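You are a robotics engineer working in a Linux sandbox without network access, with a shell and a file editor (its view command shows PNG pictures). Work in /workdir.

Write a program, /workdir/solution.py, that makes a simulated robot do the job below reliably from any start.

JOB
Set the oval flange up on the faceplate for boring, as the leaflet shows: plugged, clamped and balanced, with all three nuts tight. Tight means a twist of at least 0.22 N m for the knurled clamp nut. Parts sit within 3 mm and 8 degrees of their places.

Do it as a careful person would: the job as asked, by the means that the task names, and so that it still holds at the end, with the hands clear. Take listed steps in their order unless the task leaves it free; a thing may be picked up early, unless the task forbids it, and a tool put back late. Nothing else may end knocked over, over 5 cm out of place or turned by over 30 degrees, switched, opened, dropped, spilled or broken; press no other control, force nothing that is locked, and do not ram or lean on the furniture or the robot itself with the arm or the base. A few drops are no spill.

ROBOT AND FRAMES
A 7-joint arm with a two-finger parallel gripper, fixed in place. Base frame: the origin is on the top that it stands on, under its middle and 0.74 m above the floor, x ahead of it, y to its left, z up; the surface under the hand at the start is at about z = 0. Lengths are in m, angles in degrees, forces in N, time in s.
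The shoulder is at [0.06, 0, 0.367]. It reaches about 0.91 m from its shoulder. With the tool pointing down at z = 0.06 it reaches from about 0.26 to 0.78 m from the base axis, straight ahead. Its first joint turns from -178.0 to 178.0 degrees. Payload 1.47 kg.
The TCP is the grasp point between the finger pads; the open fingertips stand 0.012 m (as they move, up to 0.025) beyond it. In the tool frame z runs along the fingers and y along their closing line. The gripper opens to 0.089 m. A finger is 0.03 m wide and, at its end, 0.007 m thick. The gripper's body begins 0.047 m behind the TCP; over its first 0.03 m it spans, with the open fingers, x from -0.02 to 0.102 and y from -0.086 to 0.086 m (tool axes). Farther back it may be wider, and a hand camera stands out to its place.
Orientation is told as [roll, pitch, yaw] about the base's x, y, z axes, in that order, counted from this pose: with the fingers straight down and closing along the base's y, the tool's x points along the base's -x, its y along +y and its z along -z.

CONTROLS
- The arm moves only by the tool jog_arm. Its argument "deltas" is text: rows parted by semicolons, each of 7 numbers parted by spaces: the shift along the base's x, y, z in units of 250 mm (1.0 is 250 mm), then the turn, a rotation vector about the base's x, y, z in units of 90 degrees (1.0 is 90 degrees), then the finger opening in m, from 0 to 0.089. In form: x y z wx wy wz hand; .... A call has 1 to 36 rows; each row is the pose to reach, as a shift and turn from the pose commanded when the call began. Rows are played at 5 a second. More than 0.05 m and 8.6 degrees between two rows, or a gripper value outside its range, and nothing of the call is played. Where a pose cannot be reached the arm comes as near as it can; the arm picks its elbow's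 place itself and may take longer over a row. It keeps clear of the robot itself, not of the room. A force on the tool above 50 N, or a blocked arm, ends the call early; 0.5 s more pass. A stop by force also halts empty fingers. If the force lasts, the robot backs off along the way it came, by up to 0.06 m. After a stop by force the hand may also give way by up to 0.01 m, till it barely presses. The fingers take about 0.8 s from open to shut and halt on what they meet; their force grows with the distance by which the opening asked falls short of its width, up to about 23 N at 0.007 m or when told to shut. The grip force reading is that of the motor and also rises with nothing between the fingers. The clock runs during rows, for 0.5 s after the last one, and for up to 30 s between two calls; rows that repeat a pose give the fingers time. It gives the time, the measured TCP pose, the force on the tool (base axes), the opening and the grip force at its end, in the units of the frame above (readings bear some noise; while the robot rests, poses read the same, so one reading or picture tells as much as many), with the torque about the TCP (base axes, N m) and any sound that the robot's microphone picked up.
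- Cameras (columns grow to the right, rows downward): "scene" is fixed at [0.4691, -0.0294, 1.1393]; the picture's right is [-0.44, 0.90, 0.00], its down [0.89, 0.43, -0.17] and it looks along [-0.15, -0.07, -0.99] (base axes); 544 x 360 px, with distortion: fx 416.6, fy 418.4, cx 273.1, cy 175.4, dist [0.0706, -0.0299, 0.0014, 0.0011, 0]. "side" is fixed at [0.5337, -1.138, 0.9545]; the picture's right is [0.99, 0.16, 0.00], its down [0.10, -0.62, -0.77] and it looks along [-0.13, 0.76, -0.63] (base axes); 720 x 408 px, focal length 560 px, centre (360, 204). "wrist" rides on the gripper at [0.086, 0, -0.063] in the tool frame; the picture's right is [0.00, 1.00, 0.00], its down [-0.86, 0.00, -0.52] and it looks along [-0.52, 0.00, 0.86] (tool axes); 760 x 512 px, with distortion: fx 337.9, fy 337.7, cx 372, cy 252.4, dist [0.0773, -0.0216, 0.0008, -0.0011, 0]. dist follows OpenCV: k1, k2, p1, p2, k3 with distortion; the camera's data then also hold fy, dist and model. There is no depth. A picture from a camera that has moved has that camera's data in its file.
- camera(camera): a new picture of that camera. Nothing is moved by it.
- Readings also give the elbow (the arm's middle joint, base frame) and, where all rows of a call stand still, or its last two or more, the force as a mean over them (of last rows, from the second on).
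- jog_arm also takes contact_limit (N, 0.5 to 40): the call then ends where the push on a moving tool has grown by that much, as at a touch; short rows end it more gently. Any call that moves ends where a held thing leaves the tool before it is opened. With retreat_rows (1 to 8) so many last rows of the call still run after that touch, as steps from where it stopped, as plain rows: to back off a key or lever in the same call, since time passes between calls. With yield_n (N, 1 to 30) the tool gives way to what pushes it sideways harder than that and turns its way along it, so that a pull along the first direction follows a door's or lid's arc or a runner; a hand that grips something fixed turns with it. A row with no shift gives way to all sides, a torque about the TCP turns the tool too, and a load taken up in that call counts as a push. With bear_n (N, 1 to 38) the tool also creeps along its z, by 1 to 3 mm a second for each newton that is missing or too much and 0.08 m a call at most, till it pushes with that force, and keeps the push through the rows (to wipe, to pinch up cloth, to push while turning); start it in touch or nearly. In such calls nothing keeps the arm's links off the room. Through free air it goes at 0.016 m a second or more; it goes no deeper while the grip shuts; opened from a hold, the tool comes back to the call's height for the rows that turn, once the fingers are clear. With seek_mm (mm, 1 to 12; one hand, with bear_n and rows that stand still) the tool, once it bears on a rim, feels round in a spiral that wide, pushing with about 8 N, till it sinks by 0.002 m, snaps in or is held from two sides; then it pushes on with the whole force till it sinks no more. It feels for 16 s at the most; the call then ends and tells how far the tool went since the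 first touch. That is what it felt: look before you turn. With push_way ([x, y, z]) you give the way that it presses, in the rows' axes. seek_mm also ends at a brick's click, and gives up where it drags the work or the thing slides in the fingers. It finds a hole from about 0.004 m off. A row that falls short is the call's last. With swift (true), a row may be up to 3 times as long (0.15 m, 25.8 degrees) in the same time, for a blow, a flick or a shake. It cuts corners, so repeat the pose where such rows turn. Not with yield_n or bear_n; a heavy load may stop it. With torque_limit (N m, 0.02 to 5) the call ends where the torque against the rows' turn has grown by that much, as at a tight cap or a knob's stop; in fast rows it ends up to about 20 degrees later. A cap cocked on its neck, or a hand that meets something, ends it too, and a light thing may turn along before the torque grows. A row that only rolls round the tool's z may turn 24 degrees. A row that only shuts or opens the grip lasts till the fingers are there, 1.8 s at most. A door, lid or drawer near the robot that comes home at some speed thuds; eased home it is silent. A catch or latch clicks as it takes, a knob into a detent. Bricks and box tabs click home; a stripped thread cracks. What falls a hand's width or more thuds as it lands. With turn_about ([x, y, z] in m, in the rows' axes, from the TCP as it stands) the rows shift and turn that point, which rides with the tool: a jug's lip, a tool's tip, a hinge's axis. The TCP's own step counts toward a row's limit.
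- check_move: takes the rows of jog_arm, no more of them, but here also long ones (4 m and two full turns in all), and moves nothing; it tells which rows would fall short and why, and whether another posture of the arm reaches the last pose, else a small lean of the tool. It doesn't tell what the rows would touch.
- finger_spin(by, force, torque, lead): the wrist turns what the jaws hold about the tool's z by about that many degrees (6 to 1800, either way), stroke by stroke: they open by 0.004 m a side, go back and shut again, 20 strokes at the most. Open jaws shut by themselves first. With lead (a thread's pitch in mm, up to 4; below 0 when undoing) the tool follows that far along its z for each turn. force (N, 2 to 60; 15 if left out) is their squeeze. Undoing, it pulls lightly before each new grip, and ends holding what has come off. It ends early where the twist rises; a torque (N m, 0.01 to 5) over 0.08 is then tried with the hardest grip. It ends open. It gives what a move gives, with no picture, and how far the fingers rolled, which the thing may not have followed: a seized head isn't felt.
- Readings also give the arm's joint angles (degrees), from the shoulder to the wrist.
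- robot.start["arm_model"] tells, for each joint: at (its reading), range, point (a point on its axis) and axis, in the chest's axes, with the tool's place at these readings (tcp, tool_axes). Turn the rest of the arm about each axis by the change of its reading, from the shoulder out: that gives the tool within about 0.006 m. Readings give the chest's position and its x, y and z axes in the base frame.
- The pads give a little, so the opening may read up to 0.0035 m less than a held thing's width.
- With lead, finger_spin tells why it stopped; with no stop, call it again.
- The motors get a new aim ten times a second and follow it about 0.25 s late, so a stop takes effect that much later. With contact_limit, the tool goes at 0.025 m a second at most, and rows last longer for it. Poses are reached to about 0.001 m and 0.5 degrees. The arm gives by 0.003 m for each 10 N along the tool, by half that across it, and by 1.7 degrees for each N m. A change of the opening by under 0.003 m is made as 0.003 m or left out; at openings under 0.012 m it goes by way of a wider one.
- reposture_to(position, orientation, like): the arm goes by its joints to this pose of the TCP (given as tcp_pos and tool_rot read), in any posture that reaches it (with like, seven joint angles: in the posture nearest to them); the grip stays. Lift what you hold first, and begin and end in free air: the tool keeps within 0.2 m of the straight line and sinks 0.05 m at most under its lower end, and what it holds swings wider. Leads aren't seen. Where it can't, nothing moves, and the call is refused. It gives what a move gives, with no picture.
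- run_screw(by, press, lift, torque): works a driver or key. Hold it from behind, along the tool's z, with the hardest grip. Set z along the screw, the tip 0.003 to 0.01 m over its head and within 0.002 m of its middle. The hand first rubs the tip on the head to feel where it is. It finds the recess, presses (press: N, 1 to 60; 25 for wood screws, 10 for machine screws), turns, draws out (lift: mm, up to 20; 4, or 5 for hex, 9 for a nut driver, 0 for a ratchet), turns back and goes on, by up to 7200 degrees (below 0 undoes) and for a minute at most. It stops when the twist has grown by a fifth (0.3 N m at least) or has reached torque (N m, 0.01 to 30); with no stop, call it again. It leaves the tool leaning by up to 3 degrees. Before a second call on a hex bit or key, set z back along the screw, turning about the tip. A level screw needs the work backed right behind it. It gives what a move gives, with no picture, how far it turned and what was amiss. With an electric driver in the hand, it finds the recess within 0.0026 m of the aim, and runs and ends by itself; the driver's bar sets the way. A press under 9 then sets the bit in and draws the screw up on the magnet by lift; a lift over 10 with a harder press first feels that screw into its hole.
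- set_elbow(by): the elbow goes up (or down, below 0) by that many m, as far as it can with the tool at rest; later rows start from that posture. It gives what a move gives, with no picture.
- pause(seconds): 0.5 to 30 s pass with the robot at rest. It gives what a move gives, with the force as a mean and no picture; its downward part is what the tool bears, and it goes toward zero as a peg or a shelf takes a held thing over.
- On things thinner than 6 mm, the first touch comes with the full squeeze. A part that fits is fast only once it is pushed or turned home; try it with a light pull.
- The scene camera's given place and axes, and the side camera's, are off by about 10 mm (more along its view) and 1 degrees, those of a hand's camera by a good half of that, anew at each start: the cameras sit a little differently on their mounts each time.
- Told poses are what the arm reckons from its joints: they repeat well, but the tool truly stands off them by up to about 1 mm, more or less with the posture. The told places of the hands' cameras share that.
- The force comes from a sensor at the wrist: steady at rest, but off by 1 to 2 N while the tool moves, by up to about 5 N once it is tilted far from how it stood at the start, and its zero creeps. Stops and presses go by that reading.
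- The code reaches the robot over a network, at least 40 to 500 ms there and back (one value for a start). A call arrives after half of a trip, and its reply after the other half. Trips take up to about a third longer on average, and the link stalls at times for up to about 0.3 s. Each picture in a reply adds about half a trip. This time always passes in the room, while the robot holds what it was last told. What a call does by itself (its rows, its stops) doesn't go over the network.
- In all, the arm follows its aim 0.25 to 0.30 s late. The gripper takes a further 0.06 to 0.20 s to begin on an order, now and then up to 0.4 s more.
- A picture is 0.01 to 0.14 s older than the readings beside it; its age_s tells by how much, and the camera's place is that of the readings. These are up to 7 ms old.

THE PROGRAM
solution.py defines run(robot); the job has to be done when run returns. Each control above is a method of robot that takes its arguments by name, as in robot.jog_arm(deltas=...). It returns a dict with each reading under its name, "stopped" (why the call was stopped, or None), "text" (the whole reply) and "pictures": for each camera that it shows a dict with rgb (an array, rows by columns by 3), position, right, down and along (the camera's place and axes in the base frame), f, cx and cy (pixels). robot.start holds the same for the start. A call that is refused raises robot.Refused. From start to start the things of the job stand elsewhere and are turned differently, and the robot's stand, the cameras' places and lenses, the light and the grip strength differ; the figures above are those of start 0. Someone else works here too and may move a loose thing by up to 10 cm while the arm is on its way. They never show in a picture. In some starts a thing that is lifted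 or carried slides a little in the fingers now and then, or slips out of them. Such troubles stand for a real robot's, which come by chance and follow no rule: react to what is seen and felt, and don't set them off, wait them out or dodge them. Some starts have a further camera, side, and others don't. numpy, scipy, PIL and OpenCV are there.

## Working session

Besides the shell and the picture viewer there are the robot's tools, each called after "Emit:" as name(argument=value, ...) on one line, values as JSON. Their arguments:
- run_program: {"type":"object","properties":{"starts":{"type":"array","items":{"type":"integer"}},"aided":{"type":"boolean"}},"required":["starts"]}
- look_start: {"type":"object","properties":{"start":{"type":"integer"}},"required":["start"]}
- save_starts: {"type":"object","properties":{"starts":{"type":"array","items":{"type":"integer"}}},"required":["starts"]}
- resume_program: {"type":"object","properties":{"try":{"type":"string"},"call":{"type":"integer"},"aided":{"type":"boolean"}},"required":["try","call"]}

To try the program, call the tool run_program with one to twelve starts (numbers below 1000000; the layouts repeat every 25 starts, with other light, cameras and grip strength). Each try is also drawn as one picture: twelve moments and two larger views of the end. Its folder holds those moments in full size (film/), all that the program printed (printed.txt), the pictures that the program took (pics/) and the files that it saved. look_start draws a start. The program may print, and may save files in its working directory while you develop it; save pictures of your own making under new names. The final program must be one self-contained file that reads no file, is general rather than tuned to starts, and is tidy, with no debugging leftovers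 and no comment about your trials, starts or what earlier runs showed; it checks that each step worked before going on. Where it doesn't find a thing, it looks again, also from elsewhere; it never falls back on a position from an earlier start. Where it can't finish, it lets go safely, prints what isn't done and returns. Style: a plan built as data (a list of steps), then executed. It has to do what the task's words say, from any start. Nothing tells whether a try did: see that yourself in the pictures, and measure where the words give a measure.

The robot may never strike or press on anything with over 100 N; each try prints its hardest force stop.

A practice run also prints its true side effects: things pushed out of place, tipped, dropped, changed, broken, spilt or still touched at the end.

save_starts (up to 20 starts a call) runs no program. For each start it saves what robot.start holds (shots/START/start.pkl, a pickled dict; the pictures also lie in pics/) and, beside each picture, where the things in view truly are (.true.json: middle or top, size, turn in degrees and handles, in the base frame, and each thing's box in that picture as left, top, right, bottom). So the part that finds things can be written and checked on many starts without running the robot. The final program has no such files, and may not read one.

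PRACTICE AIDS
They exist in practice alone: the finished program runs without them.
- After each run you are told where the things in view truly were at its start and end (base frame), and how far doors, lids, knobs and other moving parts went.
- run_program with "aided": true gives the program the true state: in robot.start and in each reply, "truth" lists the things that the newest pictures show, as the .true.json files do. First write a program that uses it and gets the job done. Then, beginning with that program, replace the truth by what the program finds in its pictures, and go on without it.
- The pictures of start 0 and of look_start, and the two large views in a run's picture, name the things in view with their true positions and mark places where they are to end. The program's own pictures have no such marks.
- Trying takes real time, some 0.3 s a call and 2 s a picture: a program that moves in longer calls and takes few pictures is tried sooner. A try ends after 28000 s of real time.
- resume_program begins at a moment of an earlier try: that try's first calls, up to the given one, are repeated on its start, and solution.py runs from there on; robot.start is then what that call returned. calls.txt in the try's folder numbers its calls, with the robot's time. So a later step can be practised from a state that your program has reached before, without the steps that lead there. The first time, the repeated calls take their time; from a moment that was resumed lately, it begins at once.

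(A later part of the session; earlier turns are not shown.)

```bash
cd /workdir; wc -l dev/src/*.py; ls dev; ls runs | tail -20
```

```text
  297 dev/src/a_shapes.py
  338 dev/src/b_view.py
  184 dev/src/b_xsearch.py
  137 dev/src/c_hand.py
  313 dev/src/c_room.py
  122 dev/src/d_arm.py
  156 dev/src/e_job.py
  442 dev/src/f_job.py
 1989 total
a1.py
a2.py
a3.py
a4.py
a5.py
a6.py
base.py
bench0.pkl
bench1.pkl
bench10.pkl
bench11.pkl
bench2.pkl
bench3.pkl
bench4.pkl
bench5.pkl
bench6.pkl
bench7.pkl
bench8.pkl
bench9.pkl
build.sh
cal0.pkl
cal0.py
cal1.pkl
cal1.py
cals.pkl
col.py
cols.pkl
dbg.py
drop.py
e1.py
e2.py
e3.py
e4.py
e5.py
e6.py
ed.py
ev.sh
exp2.py
exp3.py
exp4.py
exp5.py
exp_survey.py
geo.py
lg.sh
o1.txt
o2.txt
plates.pkl
prof.py
rv.py
sol.py
sol_015.py
spots.pkl
src
src_014
st.py
t1.py
t10.py
t11.py
t12.py
t13.py
t14.py
t15.py
t16.py
t17.py
t18.py
t19.py
t2.py
t20.py
t21.py
t22.py
t23.py
t24.py
t25.py
t26.py
t27.py
t28.py
t29.py
t3.py
t4.py
t5.py
t6.py
t7.py
t8.py
t9.py
tr.py
wrap.py
014_start53
014_start57
014_start59
014_start75
014_start76
014_start78
014_start79
014_start80
014_start81
014_start82
014_start83
014_start85
015_start102
015_start104
015_start105
015_start106
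015_start107
015_start108
015_start110
015_start111
```

```bash
cd /workdir/dev; cat src/e_job.py
```

```text
# ---------------------------------------------------------------- the job

@dataclass(frozen=True)
class Step:
    """A part and its seat on the faceplate, in mm: where its foot goes, and how far it slides in."""
    what: str
    shape: Shape
    at: tuple
    slides: float
    yaw: float = 0


PLAN = [
    Step('centre bush', BUSH, (0, 0, -12), 12),
    Step('outer bush', BUSH, (80, 0, -12), 12),
    Step('first rest button', BUTTON, (40, 17, -12), 12),
    Step('second rest button', BUTTON, (40, -17, -12), 12),
    Step('flange', FLANGE, (40, 0, 10), 0),
    Step('centre plug', PLUG, (0, 0, 0), 22),
    Step('outer plug', PLUG, (80, 0, 0), 22),
    Step('first heel post', POST, (40, 74, -12), 12),
    Step('second heel post', POST, (40, -74, -12), 12),
    Step('first strap', STRAP, (40, 51, 22), 27, yaw=-90),
    Step('second strap', STRAP, (40, -51, 22), 27, yaw=90),
    Step('large weight', LARGE_WEIGHT, (-72, 0, 0), 45),
    Step('small weight', SMALL_WEIGHT, (-72, 0, 14), 31),
    Step('first clamp washer', WASHER, (40, 44, 32), 17),
    Step('second clamp washer', WASHER, (40, -44, 32), 17),
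    Step('weight washer', WASHER, (-72, 0, 28), 17),
    Step('first clamp nut', NUT, (40, 44, 37), 12),
    Step('second clamp nut', NUT, (40, -44, 37), 12),
    Step('weight nut', NUT, (-72, 0, 33), 12),
]


class Bench:
    """What is known to be where."""

    def __init__(self, plate, views):
        self.plate = plate
        sheet = find_leaflet(views, plate)
        self.furniture = [Thing(FACEPLATE, plate), Thing(STUD_SHAPES, plate), Thing(STAND, np.eye(4)),
                          sheet, Thing(PROP, sheet.T)]
        self.loose, self.missed, self.fitted = [], [], {}
        for view in views:
            view.screens += self.furniture
        search = Search(views, plate[:3, 3], 0.62)
        racks = [rack for shape in (LOW_RACK, TALL_RACK, HOLDER) for rack in search.find(shape, UPRIGHT, 0)]
        racks = [rack for rack in distinct(racks) if rack.score > 0.35]
        self.furniture += racks + [Thing(PEGS, rack.T) for rack in racks if rack.shape is HOLDER]
        bare = search.plain_places('bench')
        self.bare = bare[(abs(apply(inverse(plate), bare)[:, :2]) < BENCH_SIZE / 2 - 0.11).all(1)]
        for view in views:
            view.screens += racks
        self.update(search)

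    @property
    def fixed(self):
        return self.furniture + list(self.fitted.values())

    def room(self, without=None):
        return Room([thing for thing in self.fixed + self.loose if thing is not without], WALLS @ inverse(self.plate))

    def seat(self, step):
        return Seat(Thing(step.shape, self.plate @ pose(np.array(step.at) * MM, step.yaw)), step.slides * MM)

    def spare_seat(self, thing, stance):
        """A free spot to put a part down and take it anew, with room for the hand to lean as far as righting it takes."""
        room = self.room(thing)
        gaps = room.tree.query(self.bare + UP * 0.03)[0]
        costs = [max(0, 0.08 - gap) * 40 + abs(apart(at, SHOULDER) - 0.45) * 3 + apart(at, thing.middle)
                 for at, gap in zip(self.bare, gaps)]
        options = [(spot, azimuth(spot) + side) for spot in self.bare[np.argsort(costs)] for side in (75, -75)]

        def roomy(option):
            spot, top = option
            aims = [Aim(spot + 0.04 * UP, top + skew + turn, pitch).backed(back)
                    for skew in (-12, 12) for turn, pitch in ((0, 45), (180, -45)) for back in (0, APPROACH)]
            return room.passes(aims, 0.04, None, 4 * MM)

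        spot, top = next(filter(roomy, options), options[0])
        return Seat(resting(thing.shape, stance, 0, spot, top), 0.04, on_bench=True)

    def stock(self, shape):
        """The loose parts of a kind to choose from; those that have strayed onto the faceplate must go first."""
        parts = [thing for thing in self.loose if thing.shape is shape]
        return [thing for thing in parts if apart(thing.middle, self.plate[:3, 3]) < FACEPLATE.radius
                and thing.middle[2] > FACE_HEIGHT - 0.01] or parts

    def wanted(self, shape):
        return sum(step.shape is shape and step not in self.fitted for step in PLAN)

    def lacking(self, score=LIKELY):
        """The kinds of part of which too few are known with that score."""
        return [shape for shape in PARTS
                if sum(thing.shape is shape and thing.score > score for thing in self.loose) < self.wanted(shape)]

    def footings(self, shape, usual):
        """The ways a part may rest, as (stance, level, what it rests on); either the usual ones or the rest."""
        flat = (LOW_RACK, TALL_RACK, HOLDER, FACEPLATE) + (FLANGE, STRAP, LARGE_WEIGHT, SMALL_WEIGHT) * (not usual)
        tops = [(apply(thing.T, thing.shape.solids[0].corners)[:, 2].max(), thing) for thing in self.fixed if thing.shape in flat]
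        if usual:
            return ([(UPRIGHT, 0, None)]
                    + [(UPRIGHT, PEG_SHOULDER, thing) for _, thing in tops if thing.shape is HOLDER and shape is WASHER]
                    + [(UPRIGHT, top - shape.stem, thing) for top, thing in tops if thing.shape is not HOLDER and shape.stem])
        stances = [UPRIGHT, LYING] + [UPTURNED] * (not shape.two_faced) + [LEANING] * (shape in (BUSH, BUTTON, PLUG))
        return ([(stance, top, thing) for stance, (top, thing) in product(stances, [(0, None)] + tops)][1:]
                + [(UPRIGHT, rack.height - shape.stem, None) for rack in (LOW_RACK, TALL_RACK) if 0 < shape.stem < rack.height])

    def doubts(self, thing):
        """How often the hand has come for such a thing at this very place in vain."""
        return sum(other.shape is thing.shape and np.linalg.norm(other.middle - thing.middle) < 8 * MM for other in self.missed)

    def weighed(self, thing):
        return Thing(thing.shape, thing.T, thing.score * 0.85 ** self.doubts(thing))

    def finds(self, search, shape, usual):
        """The parts of one kind that the search shows."""
        for stance, level, support in self.footings(shape, usual):
            if support is None:
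                yield from search.find(shape, stance, level)
            elif search.reaches(support):
                yield from (thing for thing in search.part(support).find(shape, stance, level)
                            if support.holds(np.r_[thing.middle[:2], support.middle[2]][None], 4 * MM)[0])

    def clashes(self, thing):
        """Whether the thing would lie inside a fitted part or on its twin, other than on its way to a seat."""
        seats = [self.seat(step).thing for step in PLAN if step.shape is thing.shape and step not in self.fitted]
        return (all(apart(thing.middle, seat.middle) > 5 * MM for seat in seats)
                and any(thing.overlaps(other) or other.shape is thing.shape and apart(thing.middle, other.middle) < 0.02
                        for other in self.fitted.values()))

    def keep(self, things):
        """Takes the likeliest of these things, as many as are wanted, for the loose parts."""
        things = distinct(thing for thing in things if thing.score > LIKELY and not self.clashes(thing))
        self.loose = [thing for shape in PARTS for thing in [t for t in things if t.shape is shape][:self.wanted(shape)]]

    def update(self, search):
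        """Checks the parts that these views should show, and looks for those that are lacking, in ever rarer ways."""
        self.loose = [self.weighed(settle(search.snap([thing]), search.views)) if search.covers(thing) else thing
                      for thing in self.loose]
        self.keep(self.loose)
        usual = [thing for shape in self.lacking(SURE) for thing in self.finds(search, shape, True)]
        self.keep(self.loose + [self.weighed(thing) for thing in usual])
        for shape in self.lacking(SURE):
            others = [thing for thing in self.loose if thing.shape is not shape]
            rare = [thing for thing in self.finds(search, shape, False) if not any(map(thing.ousts, others))]
            least = LIKELY if shape in self.lacking() else SURE
            self.keep(self.loose + [self.weighed(thing) for thing in rare if thing.score > least])
            if shape in self.lacking(SURE):
                others += list(self.fitted.values()) + [thing for thing in self.loose if thing.score > SURE]
                room = Room(self.furniture + others, WALLS @ inverse(self.plate))
                doubtful = distinct(thing for thing in usual + rare if thing.shape is shape
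                                    and all(np.linalg.norm(thing.middle - other.middle) > 0.008 for other in others))
                self.keep(self.loose + [self.weighed(thing) for thing in map(search.propped, doubtful[:6])
                                        if thing and room.gap(thing) < 4 * MM and not any(map(thing.overlaps, others))])
```

```bash
cd /workdir/dev; cat src/f_job.py
```

```text
# Survey poses as (turn from the faceplate about the shoulder, reach, pitch); views of the faceplate as
# (twist, distance, pitch); and places around the faceplate to look at when a part is still missing.
SURVEY = ((75, 0.36, 5), (42, 0.5, 25), (5, 0.54, 25), (-32, 0.54, 25), (-35, 0.36, 0), (22, 0.36, 0))
GAZES = ((180, 0.27, 22), (60, 0.25, 0), (180, 0.2, -8), (300, 0.25, 0))
NOOKS = ((-0.42, 0.26), (-0.24, 0.26), (-0.38, 0.02), (-0.22, -0.16), (-0.08, 0.13), (0.04, -0.19), (0.28, -0.14),
         (0.16, 0.08), (0.34, 0.22))
HIGH = 0.34
TRIES = 16
TWIST, TIGHT = 0.35, 0.26


class Job:
    """Carries out the steps of the plan."""

    def __init__(self, robot):
        self.robot = robot
        self.arm = Arm(robot)
        self.bench = None
        self.held = self.grasped = None
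        self.shunned, self.strokes = [], []
        self.tight = False

    # -------------------------------------------------------- moving and looking

    def sweep(self, goal):
        """Goes round the shoulder to a pose high above the bench."""
        ends = [(azimuth(aim.at), apart(aim.at, SHOULDER), aim.at[2], aim.yaw, aim.pitch) for aim in (self.arm.aim, goal)]
        way = np.linspace(*ends, int(abs(ends[1][0] - ends[0][0]) / 10) + 2)[1:]
        self.arm.follow([overhead(turn, reach, z, yaw, pitch) for turn, reach, z, yaw, pitch in way], 0.0)

    def travel(self, goal, opening=None, beyond=()):
        """Goes to a pose by a clear way, if the arm can follow that and the poses beyond; tells whether it went."""
        for _ in range(2):
            way = self.bench.room().route(self.arm.aim, goal, max(opening or 0, self.arm.width), self.held)
            if way and not self.arm.falls_short(way + list(beyond)):
                self.go(way, opening)
                return True
            if way is None or not self.arm.contorted:
                break
            self.straighten()
        return False

    def go(self, way, opening=None, **options):
        arrived = self.arm.follow(way, opening, **options)
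        self.mind_hold()
        if not arrived:
            raise Trouble('the arm stopped on its way')

    def mind_hold(self):
        if self.held and not self.arm.holds(self.held.shape):
            name, self.held = self.held.shape.name, None
            raise Trouble(f'the {name} has left the fingers', lost=self.arm.aim.at)

    def look(self):
        view = self.arm.look()
        view.screens += self.bench.fixed
        return view

    def look_at(self, place, sides):
        """Views of a place from that many sides."""
        views = []
        for aim in self.bench.room().vantages(place, sides):
            with suppress(Trouble):
                if self.travel(aim, 0.0):
                    views.append(self.look())
        return views

    def back_off(self):
        """Draws the hand out of whatever it is among."""
        aim = self.arm.aim
        if aim.at[2] < 0.17:
            self.arm.follow([aim.shifted(UP * 0.05) if self.held else aim.backed(0.06)], contact_limit=15)

    def straighten(self):
        """Gives the arm its plain posture, high above the bench."""
        for pitch in (0, 40):
            aim, turn = self.arm.aim, azimuth(self.bench.plate[:3, 3])
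            goal = overhead(turn, 0.42, HIGH, turn + 180, pitch)
            self.arm.follow(self.bench.room().route(aim, goal, self.arm.width, self.held) or [aim.backed(0.08)])
            if self.arm.aim.at[2] > HIGH - 0.05 and self.arm.straighten(goal):
                break
        self.mind_hold()

    # -------------------------------------------------------- surveying

    def spot_faceplate(self):
        """The faceplate's rough pose, from the first pictures or else from further ones."""
        best = (0, None)
        for picture in self.robot.start['pictures'].values():
            if best[0] < 0.7:
                best = max(best, spot_faceplate(View(picture)), key=lambda spot: spot[0])
        for turn in (-15, -55, 25):
            if best[0] < 0.7:
                self.sweep(overhead(turn, 0.4, HIGH, turn + 180, 10))
                views = (self.arm.look(), View(self.robot.camera(camera='scene')['pictures']['scene']))
                best = max(best, *map(spot_faceplate, views), key=lambda spot: spot[0])
        if best[0] < 0.55:
            raise GiveUp('the faceplate is nowhere to be seen')
        return best[1]

    def survey(self):
        """Calibrates the hand camera on the faceplate, and charts the bench."""
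        arm = self.arm
        arm.follow([Aim(np.r_[arm.aim.at[:2], max(HIGH, arm.aim.at[2])], arm.aim.yaw)], 0.0)
        arm.straighten(Aim(arm.aim.at, azimuth(arm.aim.at) + 180))
        rough, views, calibration = self.spot_faceplate(), [], None
        for skew in (0, 12, -12):
            way = azimuth(rough[:3, 3]) + skew
            aims = [overhead(way + turn, reach, HIGH, way + turn + 180, pitch) for turn, reach, pitch in SURVEY]
            for aim in aims + [gaze(rough[:3, 3], distance, way + twist, pitch) for twist, distance, pitch in GAZES]:
                self.sweep(aim)
                views.append(arm.look())
            calibration = calibrate(views, rough)
            if calibration:
                break
            self.sweep(aims[-1])
        else:
            raise GiveUp('the marks on the faceplate cannot be made out')
        arm.trim, plate = calibration
        ring = apply(plate, at_height(circle(0.07), MM))
        for view in views:
            view.T = view.told @ arm.trim
        arm.neutral = np.median(np.vstack([view.sample(view.chroma, view.project(ring))[view.sees(ring)] for view in views]), 0)
        for view in views:
            view.neutral = arm.neutral
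        self.bench = Bench(plate, views)
        self.comb(2)

    def comb(self, sides):
        """Looks into all corners of the bench, as long as a part is lacking."""
        for nook in sorted(apply(self.bench.plate, at_height(np.array(NOOKS), -FACE_HEIGHT)), key=azimuth, reverse=True):
            if self.bench.lacking():
                self.search(nook, sides)

    def search(self, place, sides=3):
        views = self.look_at(place * (1, 1, 0), sides)
        if views:
            self.bench.update(Search(views, place, 0.2))

    # -------------------------------------------------------- taking a part

    def choose(self, step):
        """The best grasp of a part for this step; if none suits its seat, one from which it can be put down better."""
        bench, best, limit = self.bench, None, 34
        for extra, part, stance in handlings(bench.stock(step.shape)):
            if limit < extra + 2:
                break
            seat = bench.seat(step) if stance is None else bench.spare_seat(part, stance)
            grasp = plan_grasp(bench.room(part), part, seat, limit - extra, self.shunned)
            if grasp:
                best, limit = grasp, grasp.cost + extra - 2
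        return best

    def approach(self, step):
        """Brings the open hand over a part for this step, by a way that the arm can follow."""
        for _ in range(12):
            grasp = self.choose(step)
            if grasp is None:
                break
            self.shunned.append(grasp.aim)
            if self.travel(grasp.aim.backed(APPROACH), grasp.opening, [grasp.hover, grasp.aim] + grasp.way_out):
                self.go([grasp.hover])
                return grasp
        self.shunned = []
        part = self.bench.stock(step.shape)[0]
        self.push(part)
        raise Trouble(f'the {step.shape.name} cannot be gripped as it lies', lost=part.middle)

    def push(self, part):
        """Pushes a part that cannot be gripped, so that it comes to rest in another way."""
        for _ in range(4):
            stroke = plan_push(self.bench.room(part), part, self.strokes)
            if stroke is None:
                return
            start, end = stroke
            self.strokes.append(start)
            if self.travel(start.backed(APPROACH), 0.0, stroke):
                if self.arm.follow([start.backed(0.03), start], contact_limit=5):
                    self.arm.follow([end], contact_limit=8)
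                return

    def recognise(self, thing):
        """The thing as a close view shows it; None if it is not there.

        If it was missed here before and then found again, the hand's shadow is taken to hide it.
        """
        view = self.look()
        view.screens += [other for other in self.bench.loose if other is not thing]
        if thing.standing and not (thing.shape.two_faced or thing.shape.period):
            seen = either_way_up(thing, view)
        else:
            seen = settle(slide(thing, view, 0.005), [view])
        return seen if seen.score > LIKELY else thing if self.bench.doubts(thing) else None

    def miss(self, part, message):
        """Notes that the hand has come for a part in vain, and stirs the part if that is not the first time."""
        self.bench.missed.append(part)
        if self.bench.doubts(part) > 1:
            self.back_off()
            self.push(part)
        return Trouble(message, lost=part.middle)

    def fetch(self, step):
        arm, bench, shape = self.arm, self.bench, step.shape
        grasp = self.approach(step)
        part, seen = grasp.thing, self.recognise(grasp.thing)
        bench.loose.remove(part)
        if seen is None:
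            self.shunned.pop()
            raise self.miss(part, f'the {shape.name} is not where it was')
        if seen.upright != part.upright or apart(seen.middle, part.middle) > 4 * MM:
            bench.loose.append(seen)
            self.shunned.pop()
            raise Trouble(f'the {shape.name} does not lie as it seemed to')
        axis = 0 if seen.standing or shape.period else 2
        turn = wrap(heading(seen.T[:3, axis]) - heading(part.T[:3, axis])) * bool(shape.period or axis)
        move = pose(seen.middle * (1, 1, 0), turn) @ pose(part.middle * (-1, -1, 0))
        aim, *way = (Aim.of(move @ aim.T, aim.yaw) for aim in [grasp.aim] + grasp.way_out)
        arm.follow([aim.backed(0.035), aim], contact_limit=5)
        if np.linalg.norm(arm.aim.at - aim.at) < 2.5 * MM:
            arm.grip(0.0)
        if not arm.holds(shape) or arm.opening > 0:
            arm.grip(grasp.opening)
            raise self.miss(seen, f'the fingers missed the {shape.name}')
        self.held = self.grasped = in_hand(Thing(shape, move @ part.T), arm.aim)
        self.shunned, self.strokes = [], []
        self.go(way, step=0.02)

    # -------------------------------------------------------- putting it in place

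    def measure_hold(self, view):
        """Sees how the part sits in the fingers: as it was grasped, slid down, tilted, or pushed any way.

        One view tells little of distance and tilt, so a simpler account stands unless another is clearly better.
        """
        aim, thing = self.arm.aim, carried(self.grasped, self.arm.aim)
        level = pose(thing.band_middle, aim.yaw)
        ahead, aside = level[:3, :2].T
        tilted = [Thing(thing.shape, level @ pose(pitch=tilt) @ inverse(level) @ thing.T) for tilt in range(-40, 41, 8)]
        best = refine(thing, [view], (0.7, 0.8, 1.5, 0.3, 1, 1.5), level)
        accounts = (([thing], UP, 0.006, 0.2, 1, 0.02, 0), ([thing], UP, 0.014, 0.2, 1, 0.1, 0),
                    (tilted, UP, 0.006, 0.3, 3, 0.13, 0.7), (tilted, ahead, 0.006, 1, 3, 0.13, 0.7))
        for guesses, axis, reach, shift, tilt, doubt, least in accounts:
            guesses = best_first(slide(guess, view, reach, np.array([axis, aside * MM / reach])) for guess in guesses)
            fits = [refine(guess, [view], (shift, 0.8, 1.5, 0.3, tilt, 1.5), level) for guess in guesses[:3]]
            other = max(fits, key=score_of)
            best = other if other.score > max(best.score + doubt, least) else best
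        if best.score > 0.35:
            self.held = in_hand(best, aim)

    def line_up(self, seat):
        """Brings the held part over the seat.

        Gives the tool's pose with the part seated and how far above that it lets go; None if the hold does not suit.
        """
        arm, room, shunned = self.arm, self.bench.room(), []
        for _ in range(6):
            _, aim, drop = placing(room, seat, self.held, arm.aim.yaw, shunned)
            if aim is None:
                break
            if not self.travel(aim.shifted(seat.hover), beyond=[aim, aim.backed(0.06)]):
                shunned.append(aim)
                continue
            view = self.look()
            self.measure_hold(view)
            better = min(seat.poses(self.held), key=aim.turn_from, default=None)
            if better and better.turn_from(aim) < 3 and np.linalg.norm(better.at - aim.at) < 3 * MM:
                view.screens.append(carried(self.held, arm.aim))
                plate, count = locate_faceplate(view, self.bench.plate)
                shift = apply(plate @ inverse(self.bench.plate), seat.thing.middle) - seat.thing.middle
                trusted = count > 70 and np.linalg.norm(shift) < 2.5 * MM and not seat.on_bench
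                return better.shifted(shift * (1, 1, 0) * trusted), drop
        return None

    def lower(self, aim, drop, force):
        """Lowers the held part until it is down or pushes with that force; tells how far above its seat it is."""
        arm = self.arm
        above = aim.shifted(UP * (arm.aim.at[2] - aim.at[2]))
        arm.follow([above, aim.shifted(UP * (drop or -2 * MM))], contact_limit=force)
        self.mind_hold()
        return arm.aim.at[2] - aim.at[2]

    def feel_in(self, aim):
        """Feels for the hole with a light push, and eases off; tells how far above its seat the part is."""
        arm = self.arm
        arm.jog([arm.aim] * 4, bear_n=5, seek_mm=3, push_way=[0, 0, -1])
        arm.jog([arm.aim] * 4, yield_n=2)
        self.mind_hold()
        return arm.aim.at[2] - aim.at[2]

    def let_go(self):
        shape, self.held = self.held.shape, None
        self.arm.grip(shape.width + RELEASE)
        self.arm.follow([self.arm.aim.backed(0.06)], contact_limit=15)

    def put_down(self):
        """Puts the held part on a free spot of the bench, upright if the hold allows, and sees how it rests."""
        for stance in (UPRIGHT, LYING, TOPPLING):
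            seat = self.bench.spare_seat(carried(self.held, self.arm.aim), stance)
            spot, lined_up = seat.thing.middle * (1, 1, 0), self.line_up(seat)
            if lined_up:
                break
        else:
            lined_up = Aim(spot, azimuth(spot) + 180), 0
            if not self.travel(lined_up[0].shifted(UP * 0.1)):
                raise Trouble('the part cannot be put down')
        self.lower(*lined_up, 4)
        self.let_go()
        self.search(spot)

    def screw_down(self):
        """Turns the nut down its stud; tells whether the twist rose enough."""
        for _ in range(6):
            self.arm.spin(by=1800, lead=1.5, torque=TWIST)
            why = self.arm.reading['stopped'] or ''
            slipped_at = re.search(r'at about ([\d.]+) N m', why)
            if 'rose to the torque' in why or slipped_at and float(slipped_at[1]) > TIGHT:
                return True
            if 'nothing' in why:
                break
        return False

    def is_over(self, seat):
        """Whether the held part is still seen level and in line with its seat."""
        self.measure_hold(self.look())
        thing = carried(self.held, self.arm.aim)
        return thing.standing and apart(thing.middle, seat.thing.middle) < 3.5 * MM

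    def fit(self, step):
        """Puts the held part on its seat; tells whether it has been let go there."""
        seat = self.bench.seat(step)
        lined_up = self.line_up(seat)
        if lined_up is None:
            self.put_down()
            return False
        aim, drop = lined_up
        entered = seat.slides - 0.5 * MM if step.shape is NUT else max(seat.slides - 5 * MM, 3 * MM)
        left = self.lower(aim, drop, 6)
        if left > (entered if step.shape is NUT else drop + 2 * MM):
            left = self.lower(aim, drop, 14)
        if left > entered and seat.slides:
            left = self.feel_in(aim)
        if left > entered or left > drop + 2 * MM and not self.is_over(seat):
            raise Trouble(f'the {step.shape.name} does not go in')
        self.tight = step.shape is NUT and self.screw_down()
        self.let_go()
        return True

    def check(self, step):
        """Enters the step as done if its part is seen on the seat, and a nut came tight; else looks for the part."""
        thing = self.bench.seat(step).thing

        def sits(seen, least):
            off = np.linalg.norm(seen.landmarks - thing.landmarks, axis=1).max()
            return seen.score > least and off < 2.5 * MM and (step.shape is not NUT or self.tight)

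        views = [self.look()]
        seen = inspect(thing, views)
        if not sits(seen, SURE):
            views = self.look_at(thing.middle, 3) or views
            seen = inspect(thing, views)
        if sits(seen, LIKELY):
            self.bench.fitted[step] = thing
        elif seen.score > SURE:
            self.bench.keep([other for other in self.bench.loose if not other.ousts(seen)] + [seen])
        else:
            self.bench.update(Search(views, thing.middle, 0.2))
        return step in self.bench.fitted

    # -------------------------------------------------------- steps

    def recover(self, step, trouble):
        """Gets clear after a trouble, and looks for the part if it is lost."""
        self.back_off()
        self.mind_hold()
        if trouble.lost is None:
            self.straighten()
        elif apart(trouble.lost, self.bench.seat(step).thing.middle) < 0.04:
            self.check(step)
        else:
            self.search(trouble.lost)
        for turn in range(0, 360, 90):
            if trouble.lost is not None and step.shape in self.bench.lacking(SURE):
                self.search(trouble.lost + 0.16 * towards(azimuth(trouble.lost) + turn), 2)

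    def find(self, shape):
        """Makes sure that a loose part of that kind is known, after a closer look at those that are in doubt."""
        for thing in self.bench.loose[:]:
            if thing.shape is shape and thing.score < SURE and thing in self.bench.loose:
                self.search(thing.middle)
        for sides in (2, 3, 0):
            if any(thing.shape is shape for thing in self.bench.loose):
                return
            self.comb(sides)
        raise GiveUp(f'a {shape.name} is nowhere to be seen')

    def do(self, step):
        """Fetches the step's part, fits it and checks it, and tries again where that fails."""
        trouble, self.tight = None, False
        for _ in range(TRIES):
            try:
                if trouble:
                    self.recover(step, trouble)
                    trouble = None
                if self.held is None and step not in self.bench.fitted:
                    self.find(step.shape)
                    self.fetch(step)
                if self.held and self.fit(step) and not self.check(step):
                    raise Trouble(f'the {step.shape.name} does not sit right', lost=self.bench.seat(step).thing.middle)
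            except Trouble as new:
                print(f'{step.what}: {new}')
                trouble = new
            if step in self.bench.fitted:
                return
        raise GiveUp(f'the {step.what} cannot be fitted')

    def finish(self):
        """Puts down whatever is in the hand, and takes the hand clear."""
        if self.held:
            with suppress(Trouble):
                self.back_off()
                self.put_down()
        if self.held:
            self.arm.follow([self.arm.aim.shifted(-UP * self.arm.aim.at[2])], contact_limit=4)
            self.let_go()
        aim = self.arm.aim
        self.arm.follow([Aim(np.r_[aim.at[:2], max(aim.at[2], 0.25)], aim.yaw, aim.pitch)])


def run(robot):
    job = Job(robot)
    try:
        job.survey()
        for step in PLAN:
            job.do(step)
    except (GiveUp, robot.Refused) as reason:
        print(f'Stopped: {reason}')
    job.finish()
    undone = [step.what for step in PLAN if not job.bench or step not in job.bench.fitted]
    print('Not done: ' + ', '.join(undone) if undone else 'The flange is set up, and all three nuts are tight.')
```

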